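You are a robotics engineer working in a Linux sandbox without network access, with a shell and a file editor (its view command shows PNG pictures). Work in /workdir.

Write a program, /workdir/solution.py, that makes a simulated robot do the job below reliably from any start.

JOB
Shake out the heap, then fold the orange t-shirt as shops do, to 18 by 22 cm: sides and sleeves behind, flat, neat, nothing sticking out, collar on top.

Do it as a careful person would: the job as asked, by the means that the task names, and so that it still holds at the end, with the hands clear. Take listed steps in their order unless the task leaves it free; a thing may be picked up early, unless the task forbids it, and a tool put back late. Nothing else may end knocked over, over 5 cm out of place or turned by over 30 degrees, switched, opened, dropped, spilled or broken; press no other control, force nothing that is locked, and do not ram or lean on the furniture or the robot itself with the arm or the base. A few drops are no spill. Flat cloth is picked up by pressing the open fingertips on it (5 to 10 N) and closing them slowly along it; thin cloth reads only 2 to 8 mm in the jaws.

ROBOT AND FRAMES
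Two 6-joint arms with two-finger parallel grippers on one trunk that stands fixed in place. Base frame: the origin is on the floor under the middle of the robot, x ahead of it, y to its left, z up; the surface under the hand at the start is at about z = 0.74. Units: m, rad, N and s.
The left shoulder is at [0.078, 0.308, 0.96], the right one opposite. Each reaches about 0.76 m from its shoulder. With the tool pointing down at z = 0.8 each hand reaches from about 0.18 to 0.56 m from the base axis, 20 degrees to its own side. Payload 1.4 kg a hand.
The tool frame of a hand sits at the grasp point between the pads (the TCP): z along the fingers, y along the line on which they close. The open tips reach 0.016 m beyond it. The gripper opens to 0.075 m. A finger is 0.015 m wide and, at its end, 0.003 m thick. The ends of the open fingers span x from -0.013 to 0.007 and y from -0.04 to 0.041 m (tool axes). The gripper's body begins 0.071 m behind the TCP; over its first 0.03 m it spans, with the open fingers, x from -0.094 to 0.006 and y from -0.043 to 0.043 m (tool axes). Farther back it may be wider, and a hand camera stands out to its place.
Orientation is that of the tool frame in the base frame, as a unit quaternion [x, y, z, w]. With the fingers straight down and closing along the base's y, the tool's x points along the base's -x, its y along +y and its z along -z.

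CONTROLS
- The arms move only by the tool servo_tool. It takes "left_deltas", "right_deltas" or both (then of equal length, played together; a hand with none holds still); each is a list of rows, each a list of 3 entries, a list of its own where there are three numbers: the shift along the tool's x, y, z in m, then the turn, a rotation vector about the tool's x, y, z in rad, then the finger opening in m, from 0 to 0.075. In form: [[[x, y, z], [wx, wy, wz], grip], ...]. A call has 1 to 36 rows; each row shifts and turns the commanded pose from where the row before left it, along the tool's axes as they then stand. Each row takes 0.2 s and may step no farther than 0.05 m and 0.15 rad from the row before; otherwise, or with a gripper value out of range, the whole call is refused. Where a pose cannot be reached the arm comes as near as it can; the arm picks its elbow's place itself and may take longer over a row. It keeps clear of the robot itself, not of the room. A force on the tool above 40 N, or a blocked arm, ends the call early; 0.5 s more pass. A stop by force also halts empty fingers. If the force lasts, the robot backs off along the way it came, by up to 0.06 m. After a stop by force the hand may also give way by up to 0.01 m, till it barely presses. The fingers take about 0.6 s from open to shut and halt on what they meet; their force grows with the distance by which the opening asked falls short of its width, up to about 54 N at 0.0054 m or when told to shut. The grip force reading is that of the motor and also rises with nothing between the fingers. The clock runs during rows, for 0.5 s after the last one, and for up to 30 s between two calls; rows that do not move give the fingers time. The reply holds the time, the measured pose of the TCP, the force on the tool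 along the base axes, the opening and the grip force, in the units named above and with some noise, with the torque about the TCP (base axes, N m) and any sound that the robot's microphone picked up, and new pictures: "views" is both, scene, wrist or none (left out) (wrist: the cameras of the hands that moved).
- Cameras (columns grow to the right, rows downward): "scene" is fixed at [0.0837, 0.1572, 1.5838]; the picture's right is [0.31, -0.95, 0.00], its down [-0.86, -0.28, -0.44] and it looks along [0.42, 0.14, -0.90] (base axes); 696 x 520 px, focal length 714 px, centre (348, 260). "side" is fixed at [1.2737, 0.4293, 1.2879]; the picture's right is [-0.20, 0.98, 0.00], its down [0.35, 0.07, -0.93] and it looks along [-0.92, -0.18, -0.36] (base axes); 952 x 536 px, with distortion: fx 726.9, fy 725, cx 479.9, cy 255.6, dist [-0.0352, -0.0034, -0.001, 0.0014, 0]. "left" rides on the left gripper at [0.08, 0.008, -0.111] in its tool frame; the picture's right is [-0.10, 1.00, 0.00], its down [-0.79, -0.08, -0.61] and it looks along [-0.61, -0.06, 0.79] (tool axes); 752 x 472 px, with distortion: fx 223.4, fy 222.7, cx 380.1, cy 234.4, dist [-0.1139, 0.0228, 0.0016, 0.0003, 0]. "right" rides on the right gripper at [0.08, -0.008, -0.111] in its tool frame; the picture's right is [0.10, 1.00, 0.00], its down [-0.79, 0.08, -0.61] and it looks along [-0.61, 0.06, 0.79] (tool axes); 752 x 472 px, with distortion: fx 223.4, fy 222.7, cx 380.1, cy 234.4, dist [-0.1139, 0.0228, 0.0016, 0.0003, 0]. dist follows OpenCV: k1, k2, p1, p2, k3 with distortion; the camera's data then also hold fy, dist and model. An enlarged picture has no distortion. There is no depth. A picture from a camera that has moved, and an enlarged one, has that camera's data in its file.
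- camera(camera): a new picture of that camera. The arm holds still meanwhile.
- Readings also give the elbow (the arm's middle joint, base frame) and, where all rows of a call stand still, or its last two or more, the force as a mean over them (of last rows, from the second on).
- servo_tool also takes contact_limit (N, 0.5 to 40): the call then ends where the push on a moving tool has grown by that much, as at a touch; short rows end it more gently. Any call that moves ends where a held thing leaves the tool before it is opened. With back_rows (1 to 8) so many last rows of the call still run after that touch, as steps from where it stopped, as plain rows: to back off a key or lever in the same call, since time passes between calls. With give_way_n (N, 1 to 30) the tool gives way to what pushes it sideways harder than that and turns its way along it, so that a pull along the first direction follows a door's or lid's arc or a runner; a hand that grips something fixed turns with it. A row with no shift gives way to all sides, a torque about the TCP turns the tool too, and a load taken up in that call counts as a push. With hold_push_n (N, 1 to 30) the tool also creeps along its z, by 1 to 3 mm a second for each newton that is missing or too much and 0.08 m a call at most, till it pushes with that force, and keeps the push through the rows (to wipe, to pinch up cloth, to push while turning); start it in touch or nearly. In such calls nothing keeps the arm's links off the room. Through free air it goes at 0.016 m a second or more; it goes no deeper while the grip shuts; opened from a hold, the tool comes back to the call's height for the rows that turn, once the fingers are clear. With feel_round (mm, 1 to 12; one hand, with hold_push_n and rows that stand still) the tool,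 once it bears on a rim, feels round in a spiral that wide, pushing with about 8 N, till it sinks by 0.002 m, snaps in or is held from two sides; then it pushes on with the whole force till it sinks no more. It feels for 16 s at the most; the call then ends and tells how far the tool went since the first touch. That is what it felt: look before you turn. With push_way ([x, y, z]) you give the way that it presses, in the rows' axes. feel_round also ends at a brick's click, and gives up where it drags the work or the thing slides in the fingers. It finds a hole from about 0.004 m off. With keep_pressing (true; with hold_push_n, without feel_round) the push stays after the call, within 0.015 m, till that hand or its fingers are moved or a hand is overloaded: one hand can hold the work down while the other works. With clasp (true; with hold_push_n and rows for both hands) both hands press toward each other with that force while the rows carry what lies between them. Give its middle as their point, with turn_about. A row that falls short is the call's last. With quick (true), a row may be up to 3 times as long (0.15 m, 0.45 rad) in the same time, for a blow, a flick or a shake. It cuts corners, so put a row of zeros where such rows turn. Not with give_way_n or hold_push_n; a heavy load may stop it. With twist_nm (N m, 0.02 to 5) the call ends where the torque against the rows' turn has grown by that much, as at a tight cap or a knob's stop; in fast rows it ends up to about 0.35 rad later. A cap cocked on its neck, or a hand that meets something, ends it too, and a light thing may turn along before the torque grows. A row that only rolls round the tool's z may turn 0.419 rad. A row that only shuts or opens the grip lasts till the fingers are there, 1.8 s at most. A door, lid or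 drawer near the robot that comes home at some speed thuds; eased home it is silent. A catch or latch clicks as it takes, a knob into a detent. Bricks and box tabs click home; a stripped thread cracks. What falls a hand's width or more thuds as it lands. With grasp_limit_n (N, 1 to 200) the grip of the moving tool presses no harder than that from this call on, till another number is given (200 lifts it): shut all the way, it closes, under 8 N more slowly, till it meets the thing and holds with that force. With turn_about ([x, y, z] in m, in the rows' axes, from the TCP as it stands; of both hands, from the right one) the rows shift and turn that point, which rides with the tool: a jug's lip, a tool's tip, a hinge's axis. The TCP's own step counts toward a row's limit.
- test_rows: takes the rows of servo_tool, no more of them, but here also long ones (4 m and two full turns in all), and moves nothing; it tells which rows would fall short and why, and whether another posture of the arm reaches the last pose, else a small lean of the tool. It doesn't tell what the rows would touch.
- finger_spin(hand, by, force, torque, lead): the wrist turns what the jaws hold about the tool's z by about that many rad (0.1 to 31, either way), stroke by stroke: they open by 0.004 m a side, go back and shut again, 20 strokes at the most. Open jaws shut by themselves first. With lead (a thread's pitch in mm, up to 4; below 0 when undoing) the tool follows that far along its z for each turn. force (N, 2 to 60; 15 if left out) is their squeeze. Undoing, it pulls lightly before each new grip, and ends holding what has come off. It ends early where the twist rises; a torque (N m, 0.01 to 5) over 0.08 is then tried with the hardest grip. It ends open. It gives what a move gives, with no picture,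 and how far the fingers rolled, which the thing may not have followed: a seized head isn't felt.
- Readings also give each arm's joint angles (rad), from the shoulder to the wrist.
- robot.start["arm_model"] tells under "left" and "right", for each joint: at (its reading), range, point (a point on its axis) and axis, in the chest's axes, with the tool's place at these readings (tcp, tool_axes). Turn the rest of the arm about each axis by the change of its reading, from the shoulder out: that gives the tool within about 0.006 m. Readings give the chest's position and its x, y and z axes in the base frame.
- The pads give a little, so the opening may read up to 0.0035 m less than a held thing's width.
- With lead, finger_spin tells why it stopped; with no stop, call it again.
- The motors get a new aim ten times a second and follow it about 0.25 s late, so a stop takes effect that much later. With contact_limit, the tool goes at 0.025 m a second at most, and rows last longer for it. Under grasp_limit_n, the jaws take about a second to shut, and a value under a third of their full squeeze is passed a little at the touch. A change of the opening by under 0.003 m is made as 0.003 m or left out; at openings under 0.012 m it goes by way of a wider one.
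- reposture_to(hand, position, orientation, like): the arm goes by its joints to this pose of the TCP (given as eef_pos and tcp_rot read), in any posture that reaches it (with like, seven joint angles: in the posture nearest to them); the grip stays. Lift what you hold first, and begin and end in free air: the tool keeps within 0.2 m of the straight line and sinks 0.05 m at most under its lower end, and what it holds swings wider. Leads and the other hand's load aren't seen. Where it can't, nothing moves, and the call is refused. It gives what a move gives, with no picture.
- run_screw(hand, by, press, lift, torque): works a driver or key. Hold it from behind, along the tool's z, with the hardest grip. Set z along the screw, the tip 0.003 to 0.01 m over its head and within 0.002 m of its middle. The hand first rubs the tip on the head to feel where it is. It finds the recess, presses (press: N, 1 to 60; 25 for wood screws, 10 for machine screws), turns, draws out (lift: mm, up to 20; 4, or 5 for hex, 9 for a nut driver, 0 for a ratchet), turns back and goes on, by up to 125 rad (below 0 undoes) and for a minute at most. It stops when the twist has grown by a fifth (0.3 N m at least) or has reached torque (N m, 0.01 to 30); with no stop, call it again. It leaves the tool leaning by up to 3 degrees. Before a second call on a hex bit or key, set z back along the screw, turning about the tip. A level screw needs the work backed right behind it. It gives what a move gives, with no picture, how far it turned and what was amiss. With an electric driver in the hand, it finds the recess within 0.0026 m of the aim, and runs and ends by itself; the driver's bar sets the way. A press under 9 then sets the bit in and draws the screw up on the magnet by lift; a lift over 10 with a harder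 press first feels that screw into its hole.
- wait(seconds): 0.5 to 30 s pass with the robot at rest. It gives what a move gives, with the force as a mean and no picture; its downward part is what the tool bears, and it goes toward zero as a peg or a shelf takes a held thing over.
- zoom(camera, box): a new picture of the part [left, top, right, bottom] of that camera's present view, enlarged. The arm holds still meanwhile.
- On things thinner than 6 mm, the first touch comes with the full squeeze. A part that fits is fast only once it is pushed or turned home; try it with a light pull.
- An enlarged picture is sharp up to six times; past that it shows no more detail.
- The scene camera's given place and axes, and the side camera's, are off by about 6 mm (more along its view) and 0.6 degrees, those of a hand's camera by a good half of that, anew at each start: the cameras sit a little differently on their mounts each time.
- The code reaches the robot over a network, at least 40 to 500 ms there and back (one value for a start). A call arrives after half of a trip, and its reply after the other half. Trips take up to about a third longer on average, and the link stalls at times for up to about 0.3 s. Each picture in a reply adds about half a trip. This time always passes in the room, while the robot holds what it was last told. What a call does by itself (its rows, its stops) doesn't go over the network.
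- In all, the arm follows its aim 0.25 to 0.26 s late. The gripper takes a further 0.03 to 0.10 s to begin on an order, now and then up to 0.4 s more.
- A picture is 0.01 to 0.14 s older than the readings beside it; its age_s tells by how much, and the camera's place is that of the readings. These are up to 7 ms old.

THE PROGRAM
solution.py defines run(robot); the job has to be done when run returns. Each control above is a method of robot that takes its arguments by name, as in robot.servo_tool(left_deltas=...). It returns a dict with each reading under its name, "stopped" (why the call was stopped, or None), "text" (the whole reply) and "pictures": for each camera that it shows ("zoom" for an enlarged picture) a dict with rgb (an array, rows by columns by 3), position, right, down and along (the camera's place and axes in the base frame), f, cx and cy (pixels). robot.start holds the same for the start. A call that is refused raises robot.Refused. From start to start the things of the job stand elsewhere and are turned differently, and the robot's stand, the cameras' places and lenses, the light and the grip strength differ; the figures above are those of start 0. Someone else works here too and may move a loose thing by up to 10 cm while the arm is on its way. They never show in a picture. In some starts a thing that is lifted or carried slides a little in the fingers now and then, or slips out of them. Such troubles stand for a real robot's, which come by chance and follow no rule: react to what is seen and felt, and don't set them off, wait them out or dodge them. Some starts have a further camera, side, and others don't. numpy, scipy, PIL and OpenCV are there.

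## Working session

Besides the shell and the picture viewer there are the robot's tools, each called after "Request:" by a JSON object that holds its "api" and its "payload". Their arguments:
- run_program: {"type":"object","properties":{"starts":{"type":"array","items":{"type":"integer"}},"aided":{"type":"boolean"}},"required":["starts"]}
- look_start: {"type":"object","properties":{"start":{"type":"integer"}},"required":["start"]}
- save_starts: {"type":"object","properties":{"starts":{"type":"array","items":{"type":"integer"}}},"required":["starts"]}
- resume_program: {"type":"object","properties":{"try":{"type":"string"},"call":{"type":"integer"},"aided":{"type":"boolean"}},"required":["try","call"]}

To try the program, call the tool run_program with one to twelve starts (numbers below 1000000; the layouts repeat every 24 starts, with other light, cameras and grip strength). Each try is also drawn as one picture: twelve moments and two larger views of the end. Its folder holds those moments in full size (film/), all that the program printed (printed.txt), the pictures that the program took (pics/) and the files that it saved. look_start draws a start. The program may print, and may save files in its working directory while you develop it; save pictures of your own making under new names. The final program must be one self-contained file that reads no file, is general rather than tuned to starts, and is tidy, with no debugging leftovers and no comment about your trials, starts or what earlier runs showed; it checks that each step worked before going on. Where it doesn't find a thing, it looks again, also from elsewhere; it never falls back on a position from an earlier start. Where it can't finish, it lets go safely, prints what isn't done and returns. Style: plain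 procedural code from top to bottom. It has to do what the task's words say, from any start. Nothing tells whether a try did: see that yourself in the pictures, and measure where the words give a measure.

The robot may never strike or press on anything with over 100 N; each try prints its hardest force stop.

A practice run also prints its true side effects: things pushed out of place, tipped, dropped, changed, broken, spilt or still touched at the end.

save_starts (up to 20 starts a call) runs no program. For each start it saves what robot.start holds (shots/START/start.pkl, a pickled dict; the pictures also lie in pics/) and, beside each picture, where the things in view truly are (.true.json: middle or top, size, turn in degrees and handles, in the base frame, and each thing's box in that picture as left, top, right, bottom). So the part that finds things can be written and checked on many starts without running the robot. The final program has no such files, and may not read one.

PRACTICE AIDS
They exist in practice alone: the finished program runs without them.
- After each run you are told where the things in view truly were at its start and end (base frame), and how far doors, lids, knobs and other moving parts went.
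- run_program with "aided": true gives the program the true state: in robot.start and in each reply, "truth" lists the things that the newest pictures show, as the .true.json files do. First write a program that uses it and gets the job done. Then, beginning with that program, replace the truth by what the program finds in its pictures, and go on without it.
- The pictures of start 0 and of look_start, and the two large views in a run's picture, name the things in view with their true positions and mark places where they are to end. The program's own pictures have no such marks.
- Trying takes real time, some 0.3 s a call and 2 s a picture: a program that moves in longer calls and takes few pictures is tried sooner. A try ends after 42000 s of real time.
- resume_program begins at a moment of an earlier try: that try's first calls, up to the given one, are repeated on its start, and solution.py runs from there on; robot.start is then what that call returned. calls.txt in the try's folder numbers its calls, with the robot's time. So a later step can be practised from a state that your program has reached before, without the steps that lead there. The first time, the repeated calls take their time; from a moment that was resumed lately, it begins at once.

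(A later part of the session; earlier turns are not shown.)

Request:
{"api": "run_program", "payload": {"starts": [76,77,78,79,80,81,82,83,84,85,86,87], "aided": true}}

```text
start 76: the program ran to its end; ended at 398 s after 172 calls; force stops 1, the hardest at 40 N; side effects: none; picture: runs/016_start76/film.png
truly, at the start (base frame, m): orange t-shirt middle [0.367, 0.401, 0.772], its own corners (two of the hem, then the upper outer ends) [[0.446, 0.405, 0.741], [0.374, 0.396, 0.741], [0.318, 0.499, 0.741], [0.422, 0.324, 0.741]], the middle of its top edge [0.283, 0.423, 0.745], 20% lying open; red mailer left inner wall middle [0.29, -0.108, 0.741], turned to 0.0 degrees (shut 90.0, open 0.0); red mailer left wall top middle [0.29, -0.143, 0.741], turned to 0.0 degrees (shut 90.0, open 0.0); red mailer left outer wall middle [0.29, -0.179, 0.741], turned to -0.0 degrees (shut 90.0, open 0.0); red mailer left front ear middle [0.205, -0.191, 0.741], turned to -0.0 degrees (shut 90.0, open 0.0); red mailer left back ear middle [0.375, -0.191, 0.741], turned to 0.0 degrees (shut 90.0, open 0.0); red mailer left lid wing middle [0.461, -0.199, 0.741], turned to 0.0 degrees (shut 90.0, open 0.0); enamel basin middle [0.608, 0.073, 0.78], turned -80.0 degrees; red mailer middle [0.29, -0.3, 0.741], turned -90.0 degrees; red mailer front wall middle [0.204, -0.3, 0.741], turned to 0.0 degrees (shut 90.0, open 0.0); red mailer back wall middle [0.377, -0.3, 0.741], turned to -0.0 degrees (shut 90.0, open 0.0)
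truly, at the end (base frame, m): orange t-shirt middle [0.307, 0.064, 0.75], its own corners (two of the hem, then the upper outer ends) [[0.398, -0.161, 0.758], [0.274, -0.133, 0.749], [0.336, 0.185, 0.759], [0.24, 0.126, 0.769]], the middle of its top edge [0.301, 0.262, 0.742], 48% lying open; red mailer left outer wall middle [0.29, -0.179, 0.741], turned to -0.0 degrees (shut 90.0, open 0.0); red mailer left inner wall middle [0.29, -0.108, 0.741], turned to 0.0 degrees (shut 90.0, open 0.0); red mailer left back ear middle [0.375, -0.191, 0.741], turned to 0.0 degrees (shut 90.0, open 0.0); red mailer left front ear middle [0.205, -0.191, 0.741], turned to -0.0 degrees (shut 90.0, open 0.0); red mailer left lid wing middle [0.461, -0.199, 0.741], turned to 0.0 degrees (shut 90.0, open 0.0); red mailer middle [0.29, -0.3, 0.741], turned -90.0 degrees; red mailer back wall middle [0.377, -0.3, 0.741], turned to -0.0 degrees (shut 90.0, open 0.0); red mailer front wall middle [0.204, -0.3, 0.741], turned to -0.0 degrees (shut 90.0, open 0.0); red mailer lid middle [0.461, -0.3, 0.741], turned to 0.0 degrees (shut 90.0, open 0.0); red mailer tuck flap middle [0.543, -0.3, 0.741], turned to 0.0 degrees (shut 90.0, open 0.0); red mailer right outer wall middle [0.29, -0.421, 0.741], turned to -0.0 degrees (shut 90.0, open 0.0); red mailer right lid wing middle [0.461, -0.401, 0.741], turned to 0.0 degrees (shut 90.0, open 0.0); red mailer right front ear middle [0.205, -0.409, 0.741], turned to -0.0 degrees (shut 90.0, open 0.0); leaflet middle [0.679, -0.33, 0.873], turned -90.0 degrees; enamel basin middle [0.627, 0.06, 0.78], turned -83.0 degrees
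truly, parts that move: red mailer left inner wall turns from 90 (shut) to 0 (open) degrees: 0 at the start, 0 to 0 on the way, 0 at the end; red mailer left wall top turns from 90 (shut) to 0 (open) degrees: 0 at the start, 0 to 0 on the way, 0 at the end; red mailer left outer wall turns from 90 (shut) to 0 (open) degrees: -0 at the start, -0 to -0 on the way, -0 at the end; red mailer left front ear turns from 90 (shut) to 0 (open) degrees: -0 at the start, -0 to -0 on the way, -0 at the end; red mailer left back ear turns from 90 (shut) to 0 (open) degrees: 0 at the start, 0 to 0 on the way, 0 at the end; red mailer left lid wing turns from 90 (shut) to 0 (open) degrees: 0 at the start, 0 to 0 on the way, 0 at the end; red mailer front wall turns from 90 (shut) to 0 (open) degrees: 0 at the start, 0 to 0 on the way, -0 at the end; red mailer back wall turns from 90 (shut) to 0 (open) degrees: -0 at the start, -0 to -0 on the way, -0 at the end

start 77: the program ran to its end; ended at 226 s after 90 calls; force stops 0; side effects: boat tee is still touched; picture: runs/016_start77/film.png
truly, at the start (base frame, m): orange t-shirt middle [0.373, 0.369, 0.772], its own corners (two of the hem, then the upper outer ends) [[0.294, 0.365, 0.741], [0.366, 0.374, 0.741], [0.422, 0.271, 0.741], [0.318, 0.446, 0.741]], the middle of its top edge [0.457, 0.347, 0.745], 21% lying open; red mailer left inner wall middle [0.29, -0.158, 0.741], turned to 0.0 degrees (shut 90.0, open 0.0); red mailer left wall top middle [0.29, -0.193, 0.741], turned to 0.0 degrees (shut 90.0, open 0.0); red mailer left outer wall middle [0.29, -0.229, 0.741], turned to -0.0 degrees (shut 90.0, open 0.0); red mailer left front ear middle [0.205, -0.241, 0.741], turned to -0.0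 degrees (shut 90.0, open 0.0); red mailer left back ear middle [0.375, -0.241, 0.741], turned to 0.0 degrees (shut 90.0, open 0.0); enamel basin middle [0.613, 0.067, 0.78], turned -92.0 degrees; red mailer left lid wing middle [0.461, -0.249, 0.741], turned to 0.0 degrees (shut 90.0, open 0.0)
truly, at the end (base frame, m): orange t-shirt middle [0.396, 0.201, 0.773], its own corners (two of the hem, then the upper outer ends) [[0.222, 0.254, 0.742], [0.258, 0.29, 0.742], [0.436, 0.233, 0.856], [0.468, 0.232, 0.859]], the middle of its top edge [0.442, 0.066, 0.745], 29% lying open; enamel basin middle [0.613, 0.067, 0.78], turned -92.0 degrees; red mailer left inner wall middle [0.29, -0.158, 0.741], turned to 0.0 degrees (shut 90.0, open 0.0); red mailer left wall top middle [0.29, -0.193, 0.741], turned to 0.0 degrees (shut 90.0, open 0.0); red mailer left outer wall middle [0.29, -0.229, 0.741], turned to -0.0 degrees (shut 90.0, open 0.0)
truly, parts that move: red mailer left inner wall turns from 90 (shut) to 0 (open) degrees: 0 at the start, 0 to 0 on the way, 0 at the end; red mailer left wall top turns from 90 (shut) to 0 (open) degrees: 0 at the start, 0 to 0 on the way, 0 at the end; red mailer left outer wall turns from 90 (shut) to 0 (open) degrees: -0 at the start, -0 to -0 on the way, -0 at the end; red mailer left front ear turns from 90 (shut) to 0 (open) degrees: -0 at the start, -0 to -0 on the way, -0 at the end; red mailer left back ear turns from 90 (shut) to 0 (open) degrees: 0 at the start, 0 to 0 on the way, 0 at the end; red mailer left lid wing turns from 90 (shut) to 0 (open) degrees: 0 at the start, 0 to 0 on the way, 0 at the end; red mailer back wall turns from 90 (shut) to 0 (open) degrees: -0 at the start, -0 to -0 on the way, -0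 at the end; red mailer front wall turns from 90 (shut) to 0 (open) degrees: 0 at the start, 0 to 0 on the way, 0 at the end

start 78: the program ran to its end; ended at 248 s after 104 calls; force stops 0; side effects: none; picture: runs/016_start78/film.png
truly, at the start (base frame, m): orange t-shirt middle [0.373, 0.319, 0.772], its own corners (two of the hem, then the upper outer ends) [[0.294, 0.315, 0.741], [0.366, 0.324, 0.741], [0.422, 0.221, 0.741], [0.318, 0.396, 0.741]], the middle of its top edge [0.457, 0.297, 0.745], 21% lying open; red mailer left inner wall middle [0.29, -0.208, 0.741], turned to 0.0 degrees (shut 90.0, open 0.0); red mailer left wall top middle [0.29, -0.243, 0.741], turned to 0.0 degrees (shut 90.0, open 0.0); red mailer left outer wall middle [0.29, -0.279, 0.741], turned to -0.0 degrees (shut 90.0, open 0.0); red mailer left front ear middle [0.205, -0.291, 0.741], turned to -0.0 degrees (shut 90.0, open 0.0); enamel basin middle [0.61, -0.006, 0.78], turned -83.0 degrees; red mailer left back ear middle [0.375, -0.291, 0.741], turned to 0.0 degrees (shut 90.0, open 0.0); red mailer left lid wing middle [0.461, -0.299, 0.741], turned to 0.0 degrees (shut 90.0, open 0.0)
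truly, at the end (base frame, m): orange t-shirt middle [0.274, 0.448, 0.759], its own corners (two of the hem, then the upper outer ends) [[0.218, 0.206, 0.742], [0.229, 0.422, 0.782], [0.377, 0.572, 0.741], [0.275, 0.461, 0.741]], the middle of its top edge [0.263, 0.489, 0.745], 27% lying open; red mailer left inner wall middle [0.29, -0.208, 0.741], turned to 0.0 degrees (shut 90.0, open 0.0); red mailer left wall top middle [0.29, -0.243, 0.741], turned to 0.0 degrees (shut 90.0, open 0.0); red mailer left outer wall middle [0.29, -0.279, 0.741], turned to -0.0 degrees (shut 90.0, open 0.0); red mailer left back ear middle [0.375, -0.291, 0.741], turned to 0.0 degrees (shut 90.0, open 0.0); red mailer left front ear middle [0.205, -0.291, 0.741], turned to -0.0 degrees (shut 90.0, open 0.0); red mailer left lid wing middle [0.461, -0.299, 0.741], turned to 0.0 degrees (shut 90.0, open 0.0); enamel basin middle [0.61, -0.006, 0.78], turned -83.0 degrees
truly, parts that move: red mailer left inner wall turns from 90 (shut) to 0 (open) degrees: 0 at the start, 0 to 0 on the way, 0 at the end; red mailer left wall top turns from 90 (shut) to 0 (open) degrees: 0 at the start, 0 to 0 on the way, 0 at the end; red mailer left outer wall turns from 90 (shut) to 0 (open) degrees: -0 at the start, -0 to -0 on the way, -0 at the end; red mailer left front ear turns from 90 (shut) to 0 (open) degrees: -0 at the start, -0 to -0 on the way, -0 at the end; red mailer left back ear turns from 90 (shut) to 0 (open) degrees: 0 at the start, 0 to 0 on the way, 0 at the end; red mailer left lid wing turns from 90 (shut) to 0 (open) degrees: 0 at the start, 0 to 0 on the way, 0 at the end; red mailer back wall turns from 90 (shut) to 0 (open) degrees: -0 at the start, -0 to -0 on the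 way, -0 at the end; red mailer front wall turns from 90 (shut) to 0 (open) degrees: 0 at the start, 0 to 0 on the way, 0 at the end

start 79: the program ran to its end; ended at 241 s after 112 calls; force stops 0; side effects: none; picture: runs/016_start79/film.png
truly, at the start (base frame, m): orange t-shirt middle [0.367, 0.401, 0.772], its own corners (two of the hem, then the upper outer ends) [[0.446, 0.405, 0.741], [0.374, 0.396, 0.741], [0.318, 0.499, 0.741], [0.422, 0.324, 0.741]], the middle of its top edge [0.283, 0.423, 0.745], 20% lying open; red mailer left inner wall middle [0.29, -0.108, 0.741], turned to 0.0 degrees (shut 90.0, open 0.0); red mailer left wall top middle [0.29, -0.143, 0.741], turned to 0.0 degrees (shut 90.0, open 0.0); red mailer left outer wall middle [0.29, -0.179, 0.741], turned to -0.0 degrees (shut 90.0, open 0.0); red mailer left front ear middle [0.205, -0.191, 0.741], turned to -0.0 degrees (shut 90.0, open 0.0); red mailer left back ear middle [0.375, -0.191, 0.741], turned to 0.0 degrees (shut 90.0, open 0.0); red mailer left lid wing middle [0.461, -0.199, 0.741], turned to 0.0 degrees (shut 90.0, open 0.0); red mailer middle [0.29, -0.3, 0.741], turned -90.0 degrees; red mailer front wall middle [0.204, -0.3, 0.741], turned to 0.0 degrees (shut 90.0, open 0.0); enamel basin middle [0.61, 0.116, 0.78], turned -80.0 degrees; red mailer back wall middle [0.377, -0.3, 0.741], turned to -0.0 degrees (shut 90.0, open 0.0); red mailer lid middle [0.461, -0.3, 0.741], turned to -0.0 degrees (shut 90.0, open 0.0)
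truly, at the end (base frame, m): orange t-shirt middle [0.309, 0.069, 0.749], its own corners (two of the hem, then the upper outer ends) [[0.38, -0.149, 0.762], [0.256, -0.121, 0.772], [0.358, 0.173, 0.749], [0.299, 0.137, 0.77]], the middle of its top edge [0.279, 0.254, 0.742], 50% lying open; red mailer left wall top middle [0.29, -0.143, 0.741], turned to 0.0 degrees (shut 90.0, open 0.0); red mailer left outer wall middle [0.29, -0.179, 0.741], turned to -0.0 degrees (shut 90.0, open 0.0); red mailer left inner wall middle [0.29, -0.108, 0.741], turned to 0.0 degrees (shut 90.0, open 0.0); red mailer left back ear middle [0.375, -0.191, 0.741], turned to 0.0 degrees (shut 90.0, open 0.0); red mailer left front ear middle [0.205, -0.191, 0.741], turned to -0.0 degrees (shut 90.0, open 0.0); red mailer left lid wing middle [0.461, -0.199, 0.741], turned to 0.0 degrees (shut 90.0, open 0.0); red mailer middle [0.29, -0.3, 0.741], turned -90.0 degrees; red mailer back wall middle [0.377, -0.3, 0.741], turned to -0.0 degrees (shut 90.0, open 0.0); red mailer front wall middle [0.204, -0.3, 0.741], turned to -0.0 degrees (shut 90.0, open 0.0); red mailer lid middle [0.461, -0.3, 0.741], turned to 0.0 degrees (shut 90.0, open 0.0); red mailer tuck flap middle [0.543, -0.3, 0.741], turned to 0.0 degrees (shut 90.0, open 0.0); red mailer right back ear middle [0.375, -0.409, 0.741], turned to -0.0 degrees (shut 90.0, open 0.0); red mailer right outer wall middle [0.29, -0.421, 0.741], turned to -0.0 degrees (shut 90.0, open 0.0); red mailer right front ear middle [0.205, -0.409, 0.741], turned to -0.0 degrees (shut 90.0, open 0.0); enamel basin middle [0.61, 0.116, 0.78], turned -80.0 degrees
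truly, parts that move: red mailer left inner wall turns from 90 (shut) to 0 (open) degrees: 0 at the start, 0 to 0 on the way, 0 at the end; red mailer left wall top turns from 90 (shut) to 0 (open) degrees: 0 at the start, 0 to 0 on the way, 0 at the end; red mailer left outer wall turns from 90 (shut) to 0 (open) degrees: -0 at the start, -0 to -0 on the way, -0 at the end; red mailer left front ear turns from 90 (shut) to 0 (open) degrees: -0 at the start, -0 to -0 on the way, -0 at the end; red mailer left back ear turns from 90 (shut) to 0 (open) degrees: 0 at the start, 0 to 0 on the way, 0 at the end; red mailer left lid wing turns from 90 (shut) to 0 (open) degrees: 0 at the start, 0 to 0 on the way, 0 at the end; red mailer front wall turns from 90 (shut) to 0 (open) degrees: 0 at the start, 0 to 0 on the way, -0 at the end; red mailer back wall turns from 90 (shut) to 0 (open) degrees: -0 at the start, -0 to -0 on the way, -0 at the end

start 80: the program ran to its end; ended at 141 s after 64 calls; force stops 0; side effects: none; picture: runs/016_start80/film.png
truly, at the start (base frame, m): orange t-shirt middle [0.417, 0.301, 0.772], its own corners (two of the hem, then the upper outer ends) [[0.496, 0.305, 0.741], [0.424, 0.296, 0.741], [0.368, 0.399, 0.741], [0.472, 0.224, 0.741]], the middle of its top edge [0.333, 0.323, 0.745], 20% lying open; red mailer left inner wall middle [0.34, -0.208, 0.741], turned to 0.0 degrees (shut 90.0, open 0.0); red mailer left wall top middle [0.34, -0.243, 0.741], turned to 0.0 degrees (shut 90.0, open 0.0); red mailer left outer wall middle [0.34, -0.279, 0.741], turned to -0.0 degrees (shut 90.0, open 0.0); red mailer left front ear middle [0.255, -0.291, 0.741], turned to -0.0 degrees (shut 90.0,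 open 0.0); red mailer left back ear middle [0.425, -0.291, 0.741], turned to 0.0 degrees (shut 90.0, open 0.0); enamel basin middle [0.652, -0.019, 0.78], turned -93.0 degrees
truly, at the end (base frame, m): orange t-shirt middle [0.31, 0.063, 0.749], its own corners (two of the hem, then the upper outer ends) [[0.364, -0.133, 0.754], [0.29, -0.138, 0.763], [0.366, 0.174, 0.751], [0.264, 0.136, 0.771]], the middle of its top edge [0.27, 0.246, 0.743], 48% lying open; red mailer left inner wall middle [0.34, -0.208, 0.741], turned to 0.0 degrees (shut 90.0, open 0.0); red mailer left wall top middle [0.34, -0.243, 0.741], turned to 0.0 degrees (shut 90.0, open 0.0); red mailer left outer wall middle [0.34, -0.279, 0.741], turned to -0.0 degrees (shut 90.0, open 0.0); red mailer left front ear middle [0.255, -0.291, 0.741], turned to -0.0 degrees (shut 90.0, open 0.0); red mailer left back ear middle [0.425, -0.291, 0.741], turned to 0.0 degrees (shut 90.0, open 0.0); red mailer left lid wing middle [0.511, -0.299, 0.741], turned to 0.0 degrees (shut 90.0, open 0.0); red mailer middle [0.34, -0.4, 0.741], turned -90.0 degrees; red mailer front wall middle [0.254, -0.4, 0.741], turned to 0.0 degrees (shut 90.0, open 0.0); red mailer back wall middle [0.427, -0.4, 0.741], turned to -0.0 degrees (shut 90.0, open 0.0); red mailer lid middle [0.511, -0.4, 0.741], turned to -0.0 degrees (shut 90.0, open 0.0); enamel basin middle [0.652, -0.019, 0.78], turned -93.0 degrees; red mailer right front ear middle [0.255, -0.509, 0.741], turned to -0.0 degrees (shut 90.0, open 0.0); red mailer right outer wall middle [0.34, -0.521, 0.741], turned to -0.0 degrees (shut 90.0, open 0.0)
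truly, parts that move: red mailer left inner wall turns from 90 (shut) to 0 (open) degrees: 0 at the start, 0 to 0 on the way, 0 at the end; red mailer left wall top turns from 90 (shut) to 0 (open) degrees: 0 at the start, 0 to 0 on the way, 0 at the end; red mailer left outer wall turns from 90 (shut) to 0 (open) degrees: -0 at the start, -0 to -0 on the way, -0 at the end; red mailer left front ear turns from 90 (shut) to 0 (open) degrees: -0 at the start, -0 to -0 on the way, -0 at the end; red mailer left back ear turns from 90 (shut) to 0 (open) degrees: 0 at the start, 0 to 0 on the way, 0 at the end; red mailer left lid wing turns from 90 (shut) to 0 (open) degrees: 0 at the start, 0 to 0 on the way, 0 at the end; red mailer front wall turns from 90 (shut) to 0 (open) degrees: 0 at the start, 0 to 0 on the way, 0 at the end; red mailer back wall turns from 90 (shut) to 0 (open) degrees: -0 at the start, -0 to -0 on the way, -0 at the end

start 81: the program ran to its end; ended at 230 s after 104 calls; force stops 0; side effects: boat tee is still touched; picture: runs/016_start81/film.png
truly, at the start (base frame, m): orange t-shirt middle [0.367, 0.301, 0.772], its own corners (two of the hem, then the upper outer ends) [[0.446, 0.305, 0.741], [0.374, 0.296, 0.741], [0.318, 0.399, 0.741], [0.422, 0.224, 0.741]], the middle of its top edge [0.283, 0.323, 0.745], 20% lying open; red mailer left inner wall middle [0.29, -0.208, 0.741], turned to 0.0 degrees (shut 90.0, open 0.0); red mailer left wall top middle [0.29, -0.243, 0.741], turned to 0.0 degrees (shut 90.0, open 0.0); red mailer left outer wall middle [0.29, -0.279, 0.741], turned to -0.0 degrees (shut 90.0, open 0.0); red mailer left front ear middle [0.205, -0.291, 0.741], turned to -0.0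 degrees (shut 90.0, open 0.0); red mailer left back ear middle [0.375, -0.291, 0.741], turned to 0.0 degrees (shut 90.0, open 0.0); enamel basin middle [0.625, -0.037, 0.78], turned -95.0 degrees
truly, at the end (base frame, m): orange t-shirt middle [0.442, 0.096, 0.769], its own corners (two of the hem, then the upper outer ends) [[0.359, 0.204, 0.742], [0.459, 0.313, 0.745], [0.383, 0.155, 0.741], [0.442, -0.062, 0.761]], the middle of its top edge [0.473, -0.04, 0.781], 33% lying open; enamel basin middle [0.625, -0.037, 0.78], turned -95.0 degrees; red mailer left inner wall middle [0.29, -0.208, 0.741], turned to 0.0 degrees (shut 90.0, open 0.0); red mailer left lid wing middle [0.461, -0.299, 0.741], turned to 0.0 degrees (shut 90.0, open 0.0); red mailer left wall top middle [0.29, -0.243, 0.741], turned to 0.0 degrees (shut 90.0, open 0.0); red mailer left back ear middle [0.375, -0.291, 0.741], turned to 0.0 degrees (shut 90.0, open 0.0); red mailer left outer wall middle [0.29, -0.279, 0.741], turned to -0.0 degrees (shut 90.0, open 0.0); red mailer left front ear middle [0.205, -0.291, 0.741], turned to -0.0 degrees (shut 90.0, open 0.0); red mailer lid middle [0.461, -0.4, 0.741], turned to -0.0 degrees (shut 90.0, open 0.0); red mailer back wall middle [0.377, -0.4, 0.741], turned to -0.0 degrees (shut 90.0, open 0.0); red mailer tuck flap middle [0.543, -0.4, 0.741], turned to -0.0 degrees (shut 90.0, open 0.0); red mailer middle [0.29, -0.4, 0.741], turned -90.0 degrees; leaflet middle [0.871, 0.39, 0.873], turned 90.0 degrees; leaflet middle [0.679, -0.43, 0.873], turned -90.0 degrees
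truly, parts that move: red mailer left inner wall turns from 90 (shut) to 0 (open) degrees: 0 at the start, 0 to 0 on the way, 0 at the end; red mailer left wall top turns from 90 (shut) to 0 (open) degrees: 0 at the start, 0 to 0 on the way, 0 at the end; red mailer left outer wall turns from 90 (shut) to 0 (open) degrees: -0 at the start, -0 to -0 on the way, -0 at the end; red mailer left front ear turns from 90 (shut) to 0 (open) degrees: -0 at the start, -0 to -0 on the way, -0 at the end; red mailer left back ear turns from 90 (shut) to 0 (open) degrees: 0 at the start, 0 to 0 on the way, 0 at the end; red mailer left lid wing turns from 90 (shut) to 0 (open) degrees: 0 at the start, 0 to 0 on the way, 0 at the end; red mailer back wall turns from 90 (shut) to 0 (open) degrees: -0 at the start, -0 to -0 on the way, -0 at the end; red mailer front wall turns from 90 (shut) to 0 (open) degrees: 0 at the start, 0 to 0 on the way, 0 at the end

start 82: the program ran to its end; ended at 176 s after 74 calls; force stops 0; side effects: none; picture: runs/016_start82/film.png
truly, at the start (base frame, m): orange t-shirt middle [0.373, 0.369, 0.772], its own corners (two of the hem, then the upper outer ends) [[0.294, 0.365, 0.741], [0.366, 0.374, 0.741], [0.422, 0.271, 0.741], [0.318, 0.446, 0.741]], the middle of its top edge [0.457, 0.347, 0.745], 21% lying open; red mailer left inner wall middle [0.29, -0.158, 0.741], turned to 0.0 degrees (shut 90.0, open 0.0); red mailer left wall top middle [0.29, -0.193, 0.741], turned to 0.0 degrees (shut 90.0, open 0.0); red mailer left outer wall middle [0.29, -0.229, 0.741], turned to -0.0 degrees (shut 90.0, open 0.0); red mailer left front ear middle [0.205, -0.241, 0.741], turned to -0.0 degrees (shut 90.0, open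 0.0); red mailer left back ear middle [0.375, -0.241, 0.741], turned to 0.0 degrees (shut 90.0, open 0.0); red mailer left lid wing middle [0.461, -0.249, 0.741], turned to 0.0 degrees (shut 90.0, open 0.0); enamel basin middle [0.617, 0.058, 0.78], turned -98.0 degrees; red mailer middle [0.29, -0.35, 0.741], turned -90.0 degrees; red mailer front wall middle [0.204, -0.35, 0.741], turned to 0.0 degrees (shut 90.0, open 0.0); red mailer back wall middle [0.377, -0.35, 0.741], turned to -0.0 degrees (shut 90.0, open 0.0)
truly, at the end (base frame, m): orange t-shirt middle [0.31, 0.071, 0.75], its own corners (two of the hem, then the upper outer ends) [[0.344, -0.143, 0.753], [0.264, -0.099, 0.764], [0.312, 0.163, 0.745], [0.254, 0.148, 0.753]], the middle of its top edge [0.298, 0.267, 0.742], 53% lying open; red mailer left inner wall middle [0.29, -0.158, 0.741], turned to 0.0 degrees (shut 90.0, open 0.0); red mailer left wall top middle [0.29, -0.193, 0.741], turned to 0.0 degrees (shut 90.0, open 0.0); red mailer left outer wall middle [0.29, -0.229, 0.741], turned to -0.0 degrees (shut 90.0, open 0.0); red mailer left back ear middle [0.375, -0.241, 0.741], turned to 0.0 degrees (shut 90.0, open 0.0); red mailer left front ear middle [0.205, -0.241, 0.741], turned to -0.0 degrees (shut 90.0, open 0.0); red mailer left lid wing middle [0.461, -0.249, 0.741], turned to 0.0 degrees (shut 90.0, open 0.0); red mailer middle [0.29, -0.35, 0.741], turned -90.0 degrees; red mailer back wall middle [0.377, -0.35, 0.741], turned to -0.0 degrees (shut 90.0, open 0.0); red mailer front wall middle [0.204, -0.35, 0.741], turned to -0.0 degrees (shut 90.0, open 0.0); red mailer lid middle [0.461, -0.35, 0.741], turned to 0.0 degrees (shut 90.0, open 0.0); red mailer tuck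 flap middle [0.543, -0.35, 0.741], turned to 0.0 degrees (shut 90.0, open 0.0); enamel basin middle [0.617, 0.057, 0.78], turned -98.0 degrees; leaflet middle [0.679, -0.38, 0.873], turned -90.0 degrees
truly, parts that move: red mailer left inner wall turns from 90 (shut) to 0 (open) degrees: 0 at the start, 0 to 0 on the way, 0 at the end; red mailer left wall top turns from 90 (shut) to 0 (open) degrees: 0 at the start, 0 to 0 on the way, 0 at the end; red mailer left outer wall turns from 90 (shut) to 0 (open) degrees: -0 at the start, -0 to -0 on the way, -0 at the end; red mailer left front ear turns from 90 (shut) to 0 (open) degrees: -0 at the start, -0 to -0 on the way, -0 at the end; red mailer left back ear turns from 90 (shut) to 0 (open) degrees: 0 at the start, 0 to 0 on the way, 0 at the end; red mailer left lid wing turns from 90 (shut) to 0 (open) degrees: 0 at the start, 0 to 0 on the way, 0 at the end; red mailer front wall turns from 90 (shut) to 0 (open) degrees: 0 at the start, 0 to 0 on the way, -0 at the end; red mailer back wall turns from 90 (shut) to 0 (open) degrees: -0 at the start, -0 to -0 on the way, -0 at the end

start 83: the program ran to its end; ended at 246 s after 91 calls; force stops 0; side effects: boat tee is still touched; picture: runs/016_start83/film.png
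truly, at the start (base frame, m): orange t-shirt middle [0.373, 0.319, 0.772], its own corners (two of the hem, then the upper outer ends) [[0.294, 0.315, 0.741], [0.366, 0.324, 0.741], [0.422, 0.221, 0.741], [0.318, 0.396, 0.741]], the middle of its top edge [0.457, 0.297, 0.745], 21% lying open; red mailer left inner wall middle [0.29, -0.208, 0.741], turned to 0.0 degrees (shut 90.0, open 0.0); red mailer left wall top middle [0.29, -0.243, 0.741], turned to 0.0 degrees (shut 90.0, open 0.0); enamel basin middle [0.602, 0.005, 0.78], turned -85.0 degrees; red mailer left outer wall middle [0.29, -0.279, 0.741], turned to -0.0 degrees (shut 90.0, open 0.0); red mailer left front ear middle [0.205, -0.291, 0.741], turned to -0.0 degrees (shut 90.0, open 0.0); red mailer left back ear middle [0.375, -0.291, 0.741], turned to 0.0 degrees (shut 90.0, open 0.0)
truly, at the end (base frame, m): orange t-shirt middle [0.421, 0.17, 0.768], its own corners (two of the hem, then the upper outer ends) [[0.36, 0.165, 0.768], [0.459, 0.356, 0.862], [0.311, 0.254, 0.746], [0.398, 0.015, 0.741]], the middle of its top edge [0.468, 0.149, 0.756], 30% lying open; enamel basin middle [0.602, 0.005, 0.78], turned -85.0 degrees; red mailer left inner wall middle [0.29, -0.208, 0.741], turned to 0.0 degrees (shut 90.0, open 0.0); red mailer left wall top middle [0.29, -0.243, 0.741], turned to 0.0 degrees (shut 90.0, open 0.0); leaflet middle [0.871, 0.39, 0.873], turned 90.0 degrees; red mailer left outer wall middle [0.29, -0.279, 0.741], turned to -0.0 degrees (shut 90.0, open 0.0)
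truly, parts that move: red mailer left inner wall turns from 90 (shut) to 0 (open) degrees: 0 at the start, 0 to 0 on the way, 0 at the end; red mailer left wall top turns from 90 (shut) to 0 (open) degrees: 0 at the start, 0 to 0 on the way, 0 at the end; red mailer left outer wall turns from 90 (shut) to 0 (open) degrees: -0 at the start, -0 to -0 on the way, -0 at the end; red mailer left front ear turns from 90 (shut) to 0 (open) degrees: -0 at the start, -0 to -0 on the way, -0 at the end; red mailer left back ear turns from 90 (shut) to 0 (open) degrees: 0 at the start, 0 to 0 on the way, 0 at the end; red mailer left lid wing turns from 90 (shut) to 0 (open) degrees: 0 at the start, 0 to 0 on the way, 0 at the end; red mailer back wall turns from 90 (shut) to 0 (open) degrees: -0 at the start, -0 to -0 on the way, -0 at the end; red mailer front wall turns from 90 (shut) to 0 (open) degrees: 0 at the start, 0 to 0 on the way, 0 at the end

start 84: the program ran to its end; ended at 131 s after 57 calls; force stops 0; side effects: none; picture: runs/016_start84/film.png
truly, at the start (base frame, m): orange t-shirt middle [0.373, 0.319, 0.772], its own corners (two of the hem, then the upper outer ends) [[0.294, 0.315, 0.741], [0.366, 0.324, 0.741], [0.422, 0.221, 0.741], [0.318, 0.396, 0.741]], the middle of its top edge [0.457, 0.297, 0.745], 21% lying open; red mailer left back ear middle [0.375, -0.291, 0.741], turned to 0.0 degrees (shut 90.0, open 0.0); red mailer left lid wing middle [0.461, -0.299, 0.741], turned to 0.0 degrees (shut 90.0, open 0.0); red mailer back wall middle [0.377, -0.4, 0.741], turned to -0.0 degrees (shut 90.0, open 0.0); red mailer left outer wall middle [0.29, -0.279, 0.741], turned to -0.0 degrees (shut 90.0, open 0.0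); red mailer lid middle [0.461, -0.4, 0.741], turned to -0.0 degrees (shut 90.0, open 0.0); red mailer left wall top middle [0.29, -0.243, 0.741], turned to 0.0 degrees (shut 90.0, open 0.0); red mailer left inner wall middle [0.29, -0.208, 0.741], turned to 0.0 degrees (shut 90.0, open 0.0); red mailer middle [0.29, -0.4, 0.741], turned -90.0 degrees; red mailer tuck flap middle [0.543, -0.4, 0.741], turned to -0.0 degrees (shut 90.0, open 0.0); red mailer left front ear middle [0.205, -0.291, 0.741], turned to -0.0 degrees (shut 90.0, open 0.0); red mailer right back ear middle [0.375, -0.509, 0.741], turned to 0.0 degrees (shut 90.0, open 0.0); red mailer right lid wing middle [0.461, -0.501, 0.741], turned to 0.0 degrees (shut 90.0, open 0.0); red mailer front wall middle [0.204, -0.4, 0.741], turned to 0.0 degrees (shut 90.0, open 0.0); red mailer right outer wall middle [0.29, -0.521, 0.741], turned to -0.0 degrees (shut 90.0, open 0.0); leaflet middle [0.679, -0.43, 0.873], turned -90.0 degrees
truly, at the end (base frame, m): orange t-shirt middle [0.325, 0.372, 0.747], its own corners (two of the hem, then the upper outer ends) [[0.393, 0.216, 0.766], [0.345, 0.119, 0.742], [0.513, 0.403, 0.744], [0.375, 0.555, 0.743]], the middle of its top edge [0.296, 0.55, 0.742], 54% lying open; red mailer left inner wall middle [0.29, -0.208, 0.741], turned to 0.0 degrees (shut 90.0, open 0.0); red mailer left wall top middle [0.29, -0.243, 0.741], turned to 0.0 degrees (shut 90.0, open 0.0); red mailer left outer wall middle [0.29, -0.279, 0.741], turned to -0.0 degrees (shut 90.0, open 0.0); red mailer left back ear middle [0.375, -0.291, 0.741], turned to 0.0 degrees (shut 90.0, open 0.0); enamel basin middle [0.593, -0.023, 0.78], turned -75.0 degrees; red mailer left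 front ear middle [0.205, -0.291, 0.741], turned to -0.0 degrees (shut 90.0, open 0.0); red mailer left lid wing middle [0.461, -0.299, 0.741], turned to 0.0 degrees (shut 90.0, open 0.0)
truly, parts that move: red mailer left back ear turns from 90 (shut) to 0 (open) degrees: 0 at the start, 0 to 0 on the way, 0 at the end; red mailer left lid wing turns from 90 (shut) to 0 (open) degrees: 0 at the start, 0 to 0 on the way, 0 at the end; red mailer back wall turns from 90 (shut) to 0 (open) degrees: -0 at the start, -0 to -0 on the way, -0 at the end; red mailer left outer wall turns from 90 (shut) to 0 (open) degrees: -0 at the start, -0 to -0 on the way, -0 at the end; red mailer lid turns from 90 (shut) to 0 (open) degrees: -0 at the start, -0 to -0 on the way, -0 at the end; red mailer left wall top turns from 90 (shut) to 0 (open) degrees: 0 at the start, 0 to 0 on the way, 0 at the end; red mailer left inner wall turns from 90 (shut) to 0 (open) degrees: 0 at the start, 0 to 0 on the way, 0 at the end; red mailer tuck flap turns from 90 (shut) to 0 (open) degrees: -0 at the start, -0 to -0 on the way, -0 at the end

start 85: the program ran to its end; ended at 142 s after 67 calls; force stops 0; side effects: boat tee is still touched; picture: runs/016_start85/film.png
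truly, at the start (base frame, m): orange t-shirt middle [0.473, 0.269, 0.772], its own corners (two of the hem, then the upper outer ends) [[0.394, 0.265, 0.741], [0.466, 0.274, 0.741], [0.522, 0.171, 0.741], [0.418, 0.346, 0.741]], the middle of its top edge [0.557, 0.247, 0.745], 21% lying open; red mailer left inner wall middle [0.39, -0.258, 0.741], turned to 0.0 degrees (shut 90.0, open 0.0); red mailer left wall top middle [0.39, -0.293, 0.741], turned to 0.0 degrees (shut 90.0, open 0.0); red mailer left front ear middle [0.305, -0.341, 0.741], turned to -0.0 degrees (shut 90.0, open 0.0); red mailer left outer wall middle [0.39, -0.329, 0.741], turned to -0.0 degrees (shut 90.0, open 0.0)
truly, at the end (base frame, m): orange t-shirt middle [0.437, 0.13, 0.796], its own corners (two of the hem, then the upper outer ends) [[0.35, 0.106, 0.744], [0.458, -0.13, 0.86], [0.339, 0.046, 0.745], [0.461, 0.378, 0.854]], the middle of its top edge [0.446, 0.179, 0.757], 27% lying open; red mailer left inner wall middle [0.39, -0.258, 0.741], turned to 0.0 degrees (shut 90.0, open 0.0); enamel basin middle [0.717, -0.061, 0.78], turned -92.0 degrees
truly, parts that move: red mailer left inner wall turns from 90 (shut) to 0 (open) degrees: 0 at the start, 0 to 0 on the way, 0 at the end; red mailer left wall top turns from 90 (shut) to 0 (open) degrees: 0 at the start, 0 to 0 on the way, 0 at the end; red mailer left front ear turns from 90 (shut) to 0 (open) degrees: -0 at the start, -0 to -0 on the way, -0 at the end; red mailer left outer wall turns from 90 (shut) to 0 (open) degrees: -0 at the start, -0 to -0 on the way, -0 at the end; red mailer left back ear turns from 90 (shut) to 0 (open) degrees: 0 at the start, 0 to 0 on the way, 0 at the end; red mailer front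 wall turns from 90 (shut) to 0 (open) degrees: 0 at the start, 0 to 0 on the way, 0 at the end; red mailer left lid wing turns from 90 (shut) to 0 (open) degrees: 0 at the start, 0 to 0 on the way, 0 at the end; red mailer back wall turns from 90 (shut) to 0 (open) degrees: -0 at the start, -0 to -0 on the way, -0 at the end

start 86: the program ran to its end; ended at 251 s after 101 calls; force stops 0; side effects: none; picture: runs/016_start86/film.png
truly, at the start (base frame, m): orange t-shirt middle [0.423, 0.269, 0.772], its own corners (two of the hem, then the upper outer ends) [[0.344, 0.265, 0.741], [0.416, 0.274, 0.741], [0.472, 0.171, 0.741], [0.368, 0.346, 0.741]], the middle of its top edge [0.507, 0.247, 0.745], 21% lying open; red mailer left inner wall middle [0.34, -0.258, 0.741], turned to 0.0 degrees (shut 90.0, open 0.0); red mailer left wall top middle [0.34, -0.293, 0.741], turned to 0.0 degrees (shut 90.0, open 0.0); red mailer left outer wall middle [0.34, -0.329, 0.741], turned to -0.0 degrees (shut 90.0, open 0.0)
truly, at the end (base frame, m): orange t-shirt middle [0.282, 0.259, 0.75], its own corners (two of the hem, then the upper outer ends) [[0.172, 0.085, 0.749], [0.352, 0.099, 0.749], [0.357, 0.436, 0.748], [0.446, 0.284, 0.745]], the middle of its top edge [0.27, 0.426, 0.742], 48% lying open; red mailer left inner wall middle [0.34, -0.258, 0.741], turned to 0.0 degrees (shut 90.0, open 0.0); red mailer left wall top middle [0.34, -0.293, 0.741], turned to 0.0 degrees (shut 90.0, open 0.0); red mailer left outer wall middle [0.34, -0.329, 0.741], turned to -0.0 degrees (shut 90.0, open 0.0); red mailer left front ear middle [0.255, -0.341, 0.741], turned to -0.0 degrees (shut 90.0, open 0.0); red mailer left back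 ear middle [0.425, -0.341, 0.741], turned to 0.0 degrees (shut 90.0, open 0.0); enamel basin middle [0.646, -0.064, 0.78], turned -92.0 degrees
truly, parts that move: red mailer left inner wall turns from 90 (shut) to 0 (open) degrees: 0 at the start, 0 to 0 on the way, 0 at the end; red mailer left wall top turns from 90 (shut) to 0 (open) degrees: 0 at the start, 0 to 0 on the way, 0 at the end; red mailer left outer wall turns from 90 (shut) to 0 (open) degrees: -0 at the start, -0 to -0 on the way, -0 at the end; red mailer left front ear turns from 90 (shut) to 0 (open) degrees: -0 at the start, -0 to -0 on the way, -0 at the end; red mailer left back ear turns from 90 (shut) to 0 (open) degrees: 0 at the start, 0 to 0 on the way, 0 at the end; red mailer left lid wing turns from 90 (shut) to 0 (open) degrees: 0 at the start, 0 to 0 on the way, 0 at the end; red mailer front wall turns from 90 (shut) to 0 (open) degrees: 0 at the start, 0 to 0 on the way, 0 at the end; red mailer back wall turns from 90 (shut) to 0 (open) degrees: -0 at the start, -0 to -0 on the way, -0 at the end

start 87: the program ran to its end; ended at 222 s after 100 calls; force stops 0; side effects: none; picture: runs/016_start87/film.png
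truly, at the start (base frame, m): orange t-shirt middle [0.373, 0.319, 0.772], its own corners (two of the hem, then the upper outer ends) [[0.294, 0.315, 0.741], [0.366, 0.324, 0.741], [0.422, 0.221, 0.741], [0.318, 0.396, 0.741]], the middle of its top edge [0.457, 0.297, 0.745], 21% lying open; red mailer left inner wall middle [0.29, -0.208, 0.741], turned to 0.0 degrees (shut 90.0, open 0.0); red mailer left wall top middle [0.29, -0.243, 0.741], turned to 0.0 degrees (shut 90.0, open 0.0); red mailer left outer wall middle [0.29, -0.279, 0.741], turned to -0.0 degrees (shut 90.0, open 0.0); enamel basin middle [0.587, -0.022, 0.78], turned -90.0 degrees; red mailer left front ear middle [0.205, -0.291, 0.741], turned to -0.0 degrees (shut 90.0, open 0.0); red mailer left back ear middle [0.375, -0.291, 0.741], turned to 0.0 degrees (shut 90.0, open 0.0); red mailer left lid wing middle [0.461, -0.299, 0.741], turned to 0.0 degrees (shut 90.0, open 0.0)
truly, at the end (base frame, m): orange t-shirt middle [0.341, 0.411, 0.746], its own corners (two of the hem, then the upper outer ends) [[0.511, 0.213, 0.753], [0.218, 0.172, 0.747], [0.257, 0.487, 0.741], [0.54, 0.561, 0.746]], the middle of its top edge [0.28, 0.596, 0.742], 80% lying open; red mailer left inner wall middle [0.29, -0.208, 0.741], turned to 0.0 degrees (shut 90.0, open 0.0); red mailer left wall top middle [0.29, -0.243, 0.741], turned to 0.0 degrees (shut 90.0, open 0.0); red mailer left outer wall middle [0.29, -0.279, 0.741], turned to -0.0 degrees (shut 90.0, open 0.0); red mailer left back ear middle [0.375, -0.291, 0.741], turned to 0.0 degrees (shut 90.0, open 0.0); red mailer left front ear middle [0.205, -0.291, 0.741], turned to -0.0 degrees (shut 90.0, open 0.0); enamel basin middle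 [0.589, -0.021, 0.78], turned -90.0 degrees
truly, parts that move: red mailer left inner wall turns from 90 (shut) to 0 (open) degrees: 0 at the start, 0 to 0 on the way, 0 at the end; red mailer left wall top turns from 90 (shut) to 0 (open) degrees: 0 at the start, 0 to 0 on the way, 0 at the end; red mailer left outer wall turns from 90 (shut) to 0 (open) degrees: -0 at the start, -0 to -0 on the way, -0 at the end; red mailer left front ear turns from 90 (shut) to 0 (open) degrees: -0 at the start, -0 to -0 on the way, -0 at the end; red mailer left back ear turns from 90 (shut) to 0 (open) degrees: 0 at the start, 0 to 0 on the way, 0 at the end; red mailer left lid wing turns from 90 (shut) to 0 (open) degrees: 0 at the start, 0 to 0 on the way, 0 at the end; red mailer back wall turns from 90 (shut) to 0 (open) degrees: -0 at the start, -0 to -0 on the way, -0 at the end; red mailer front wall turns from 90 (shut) to 0 (open) degrees: 0 at the start, 0 to 0 on the way, 0 at the end
```

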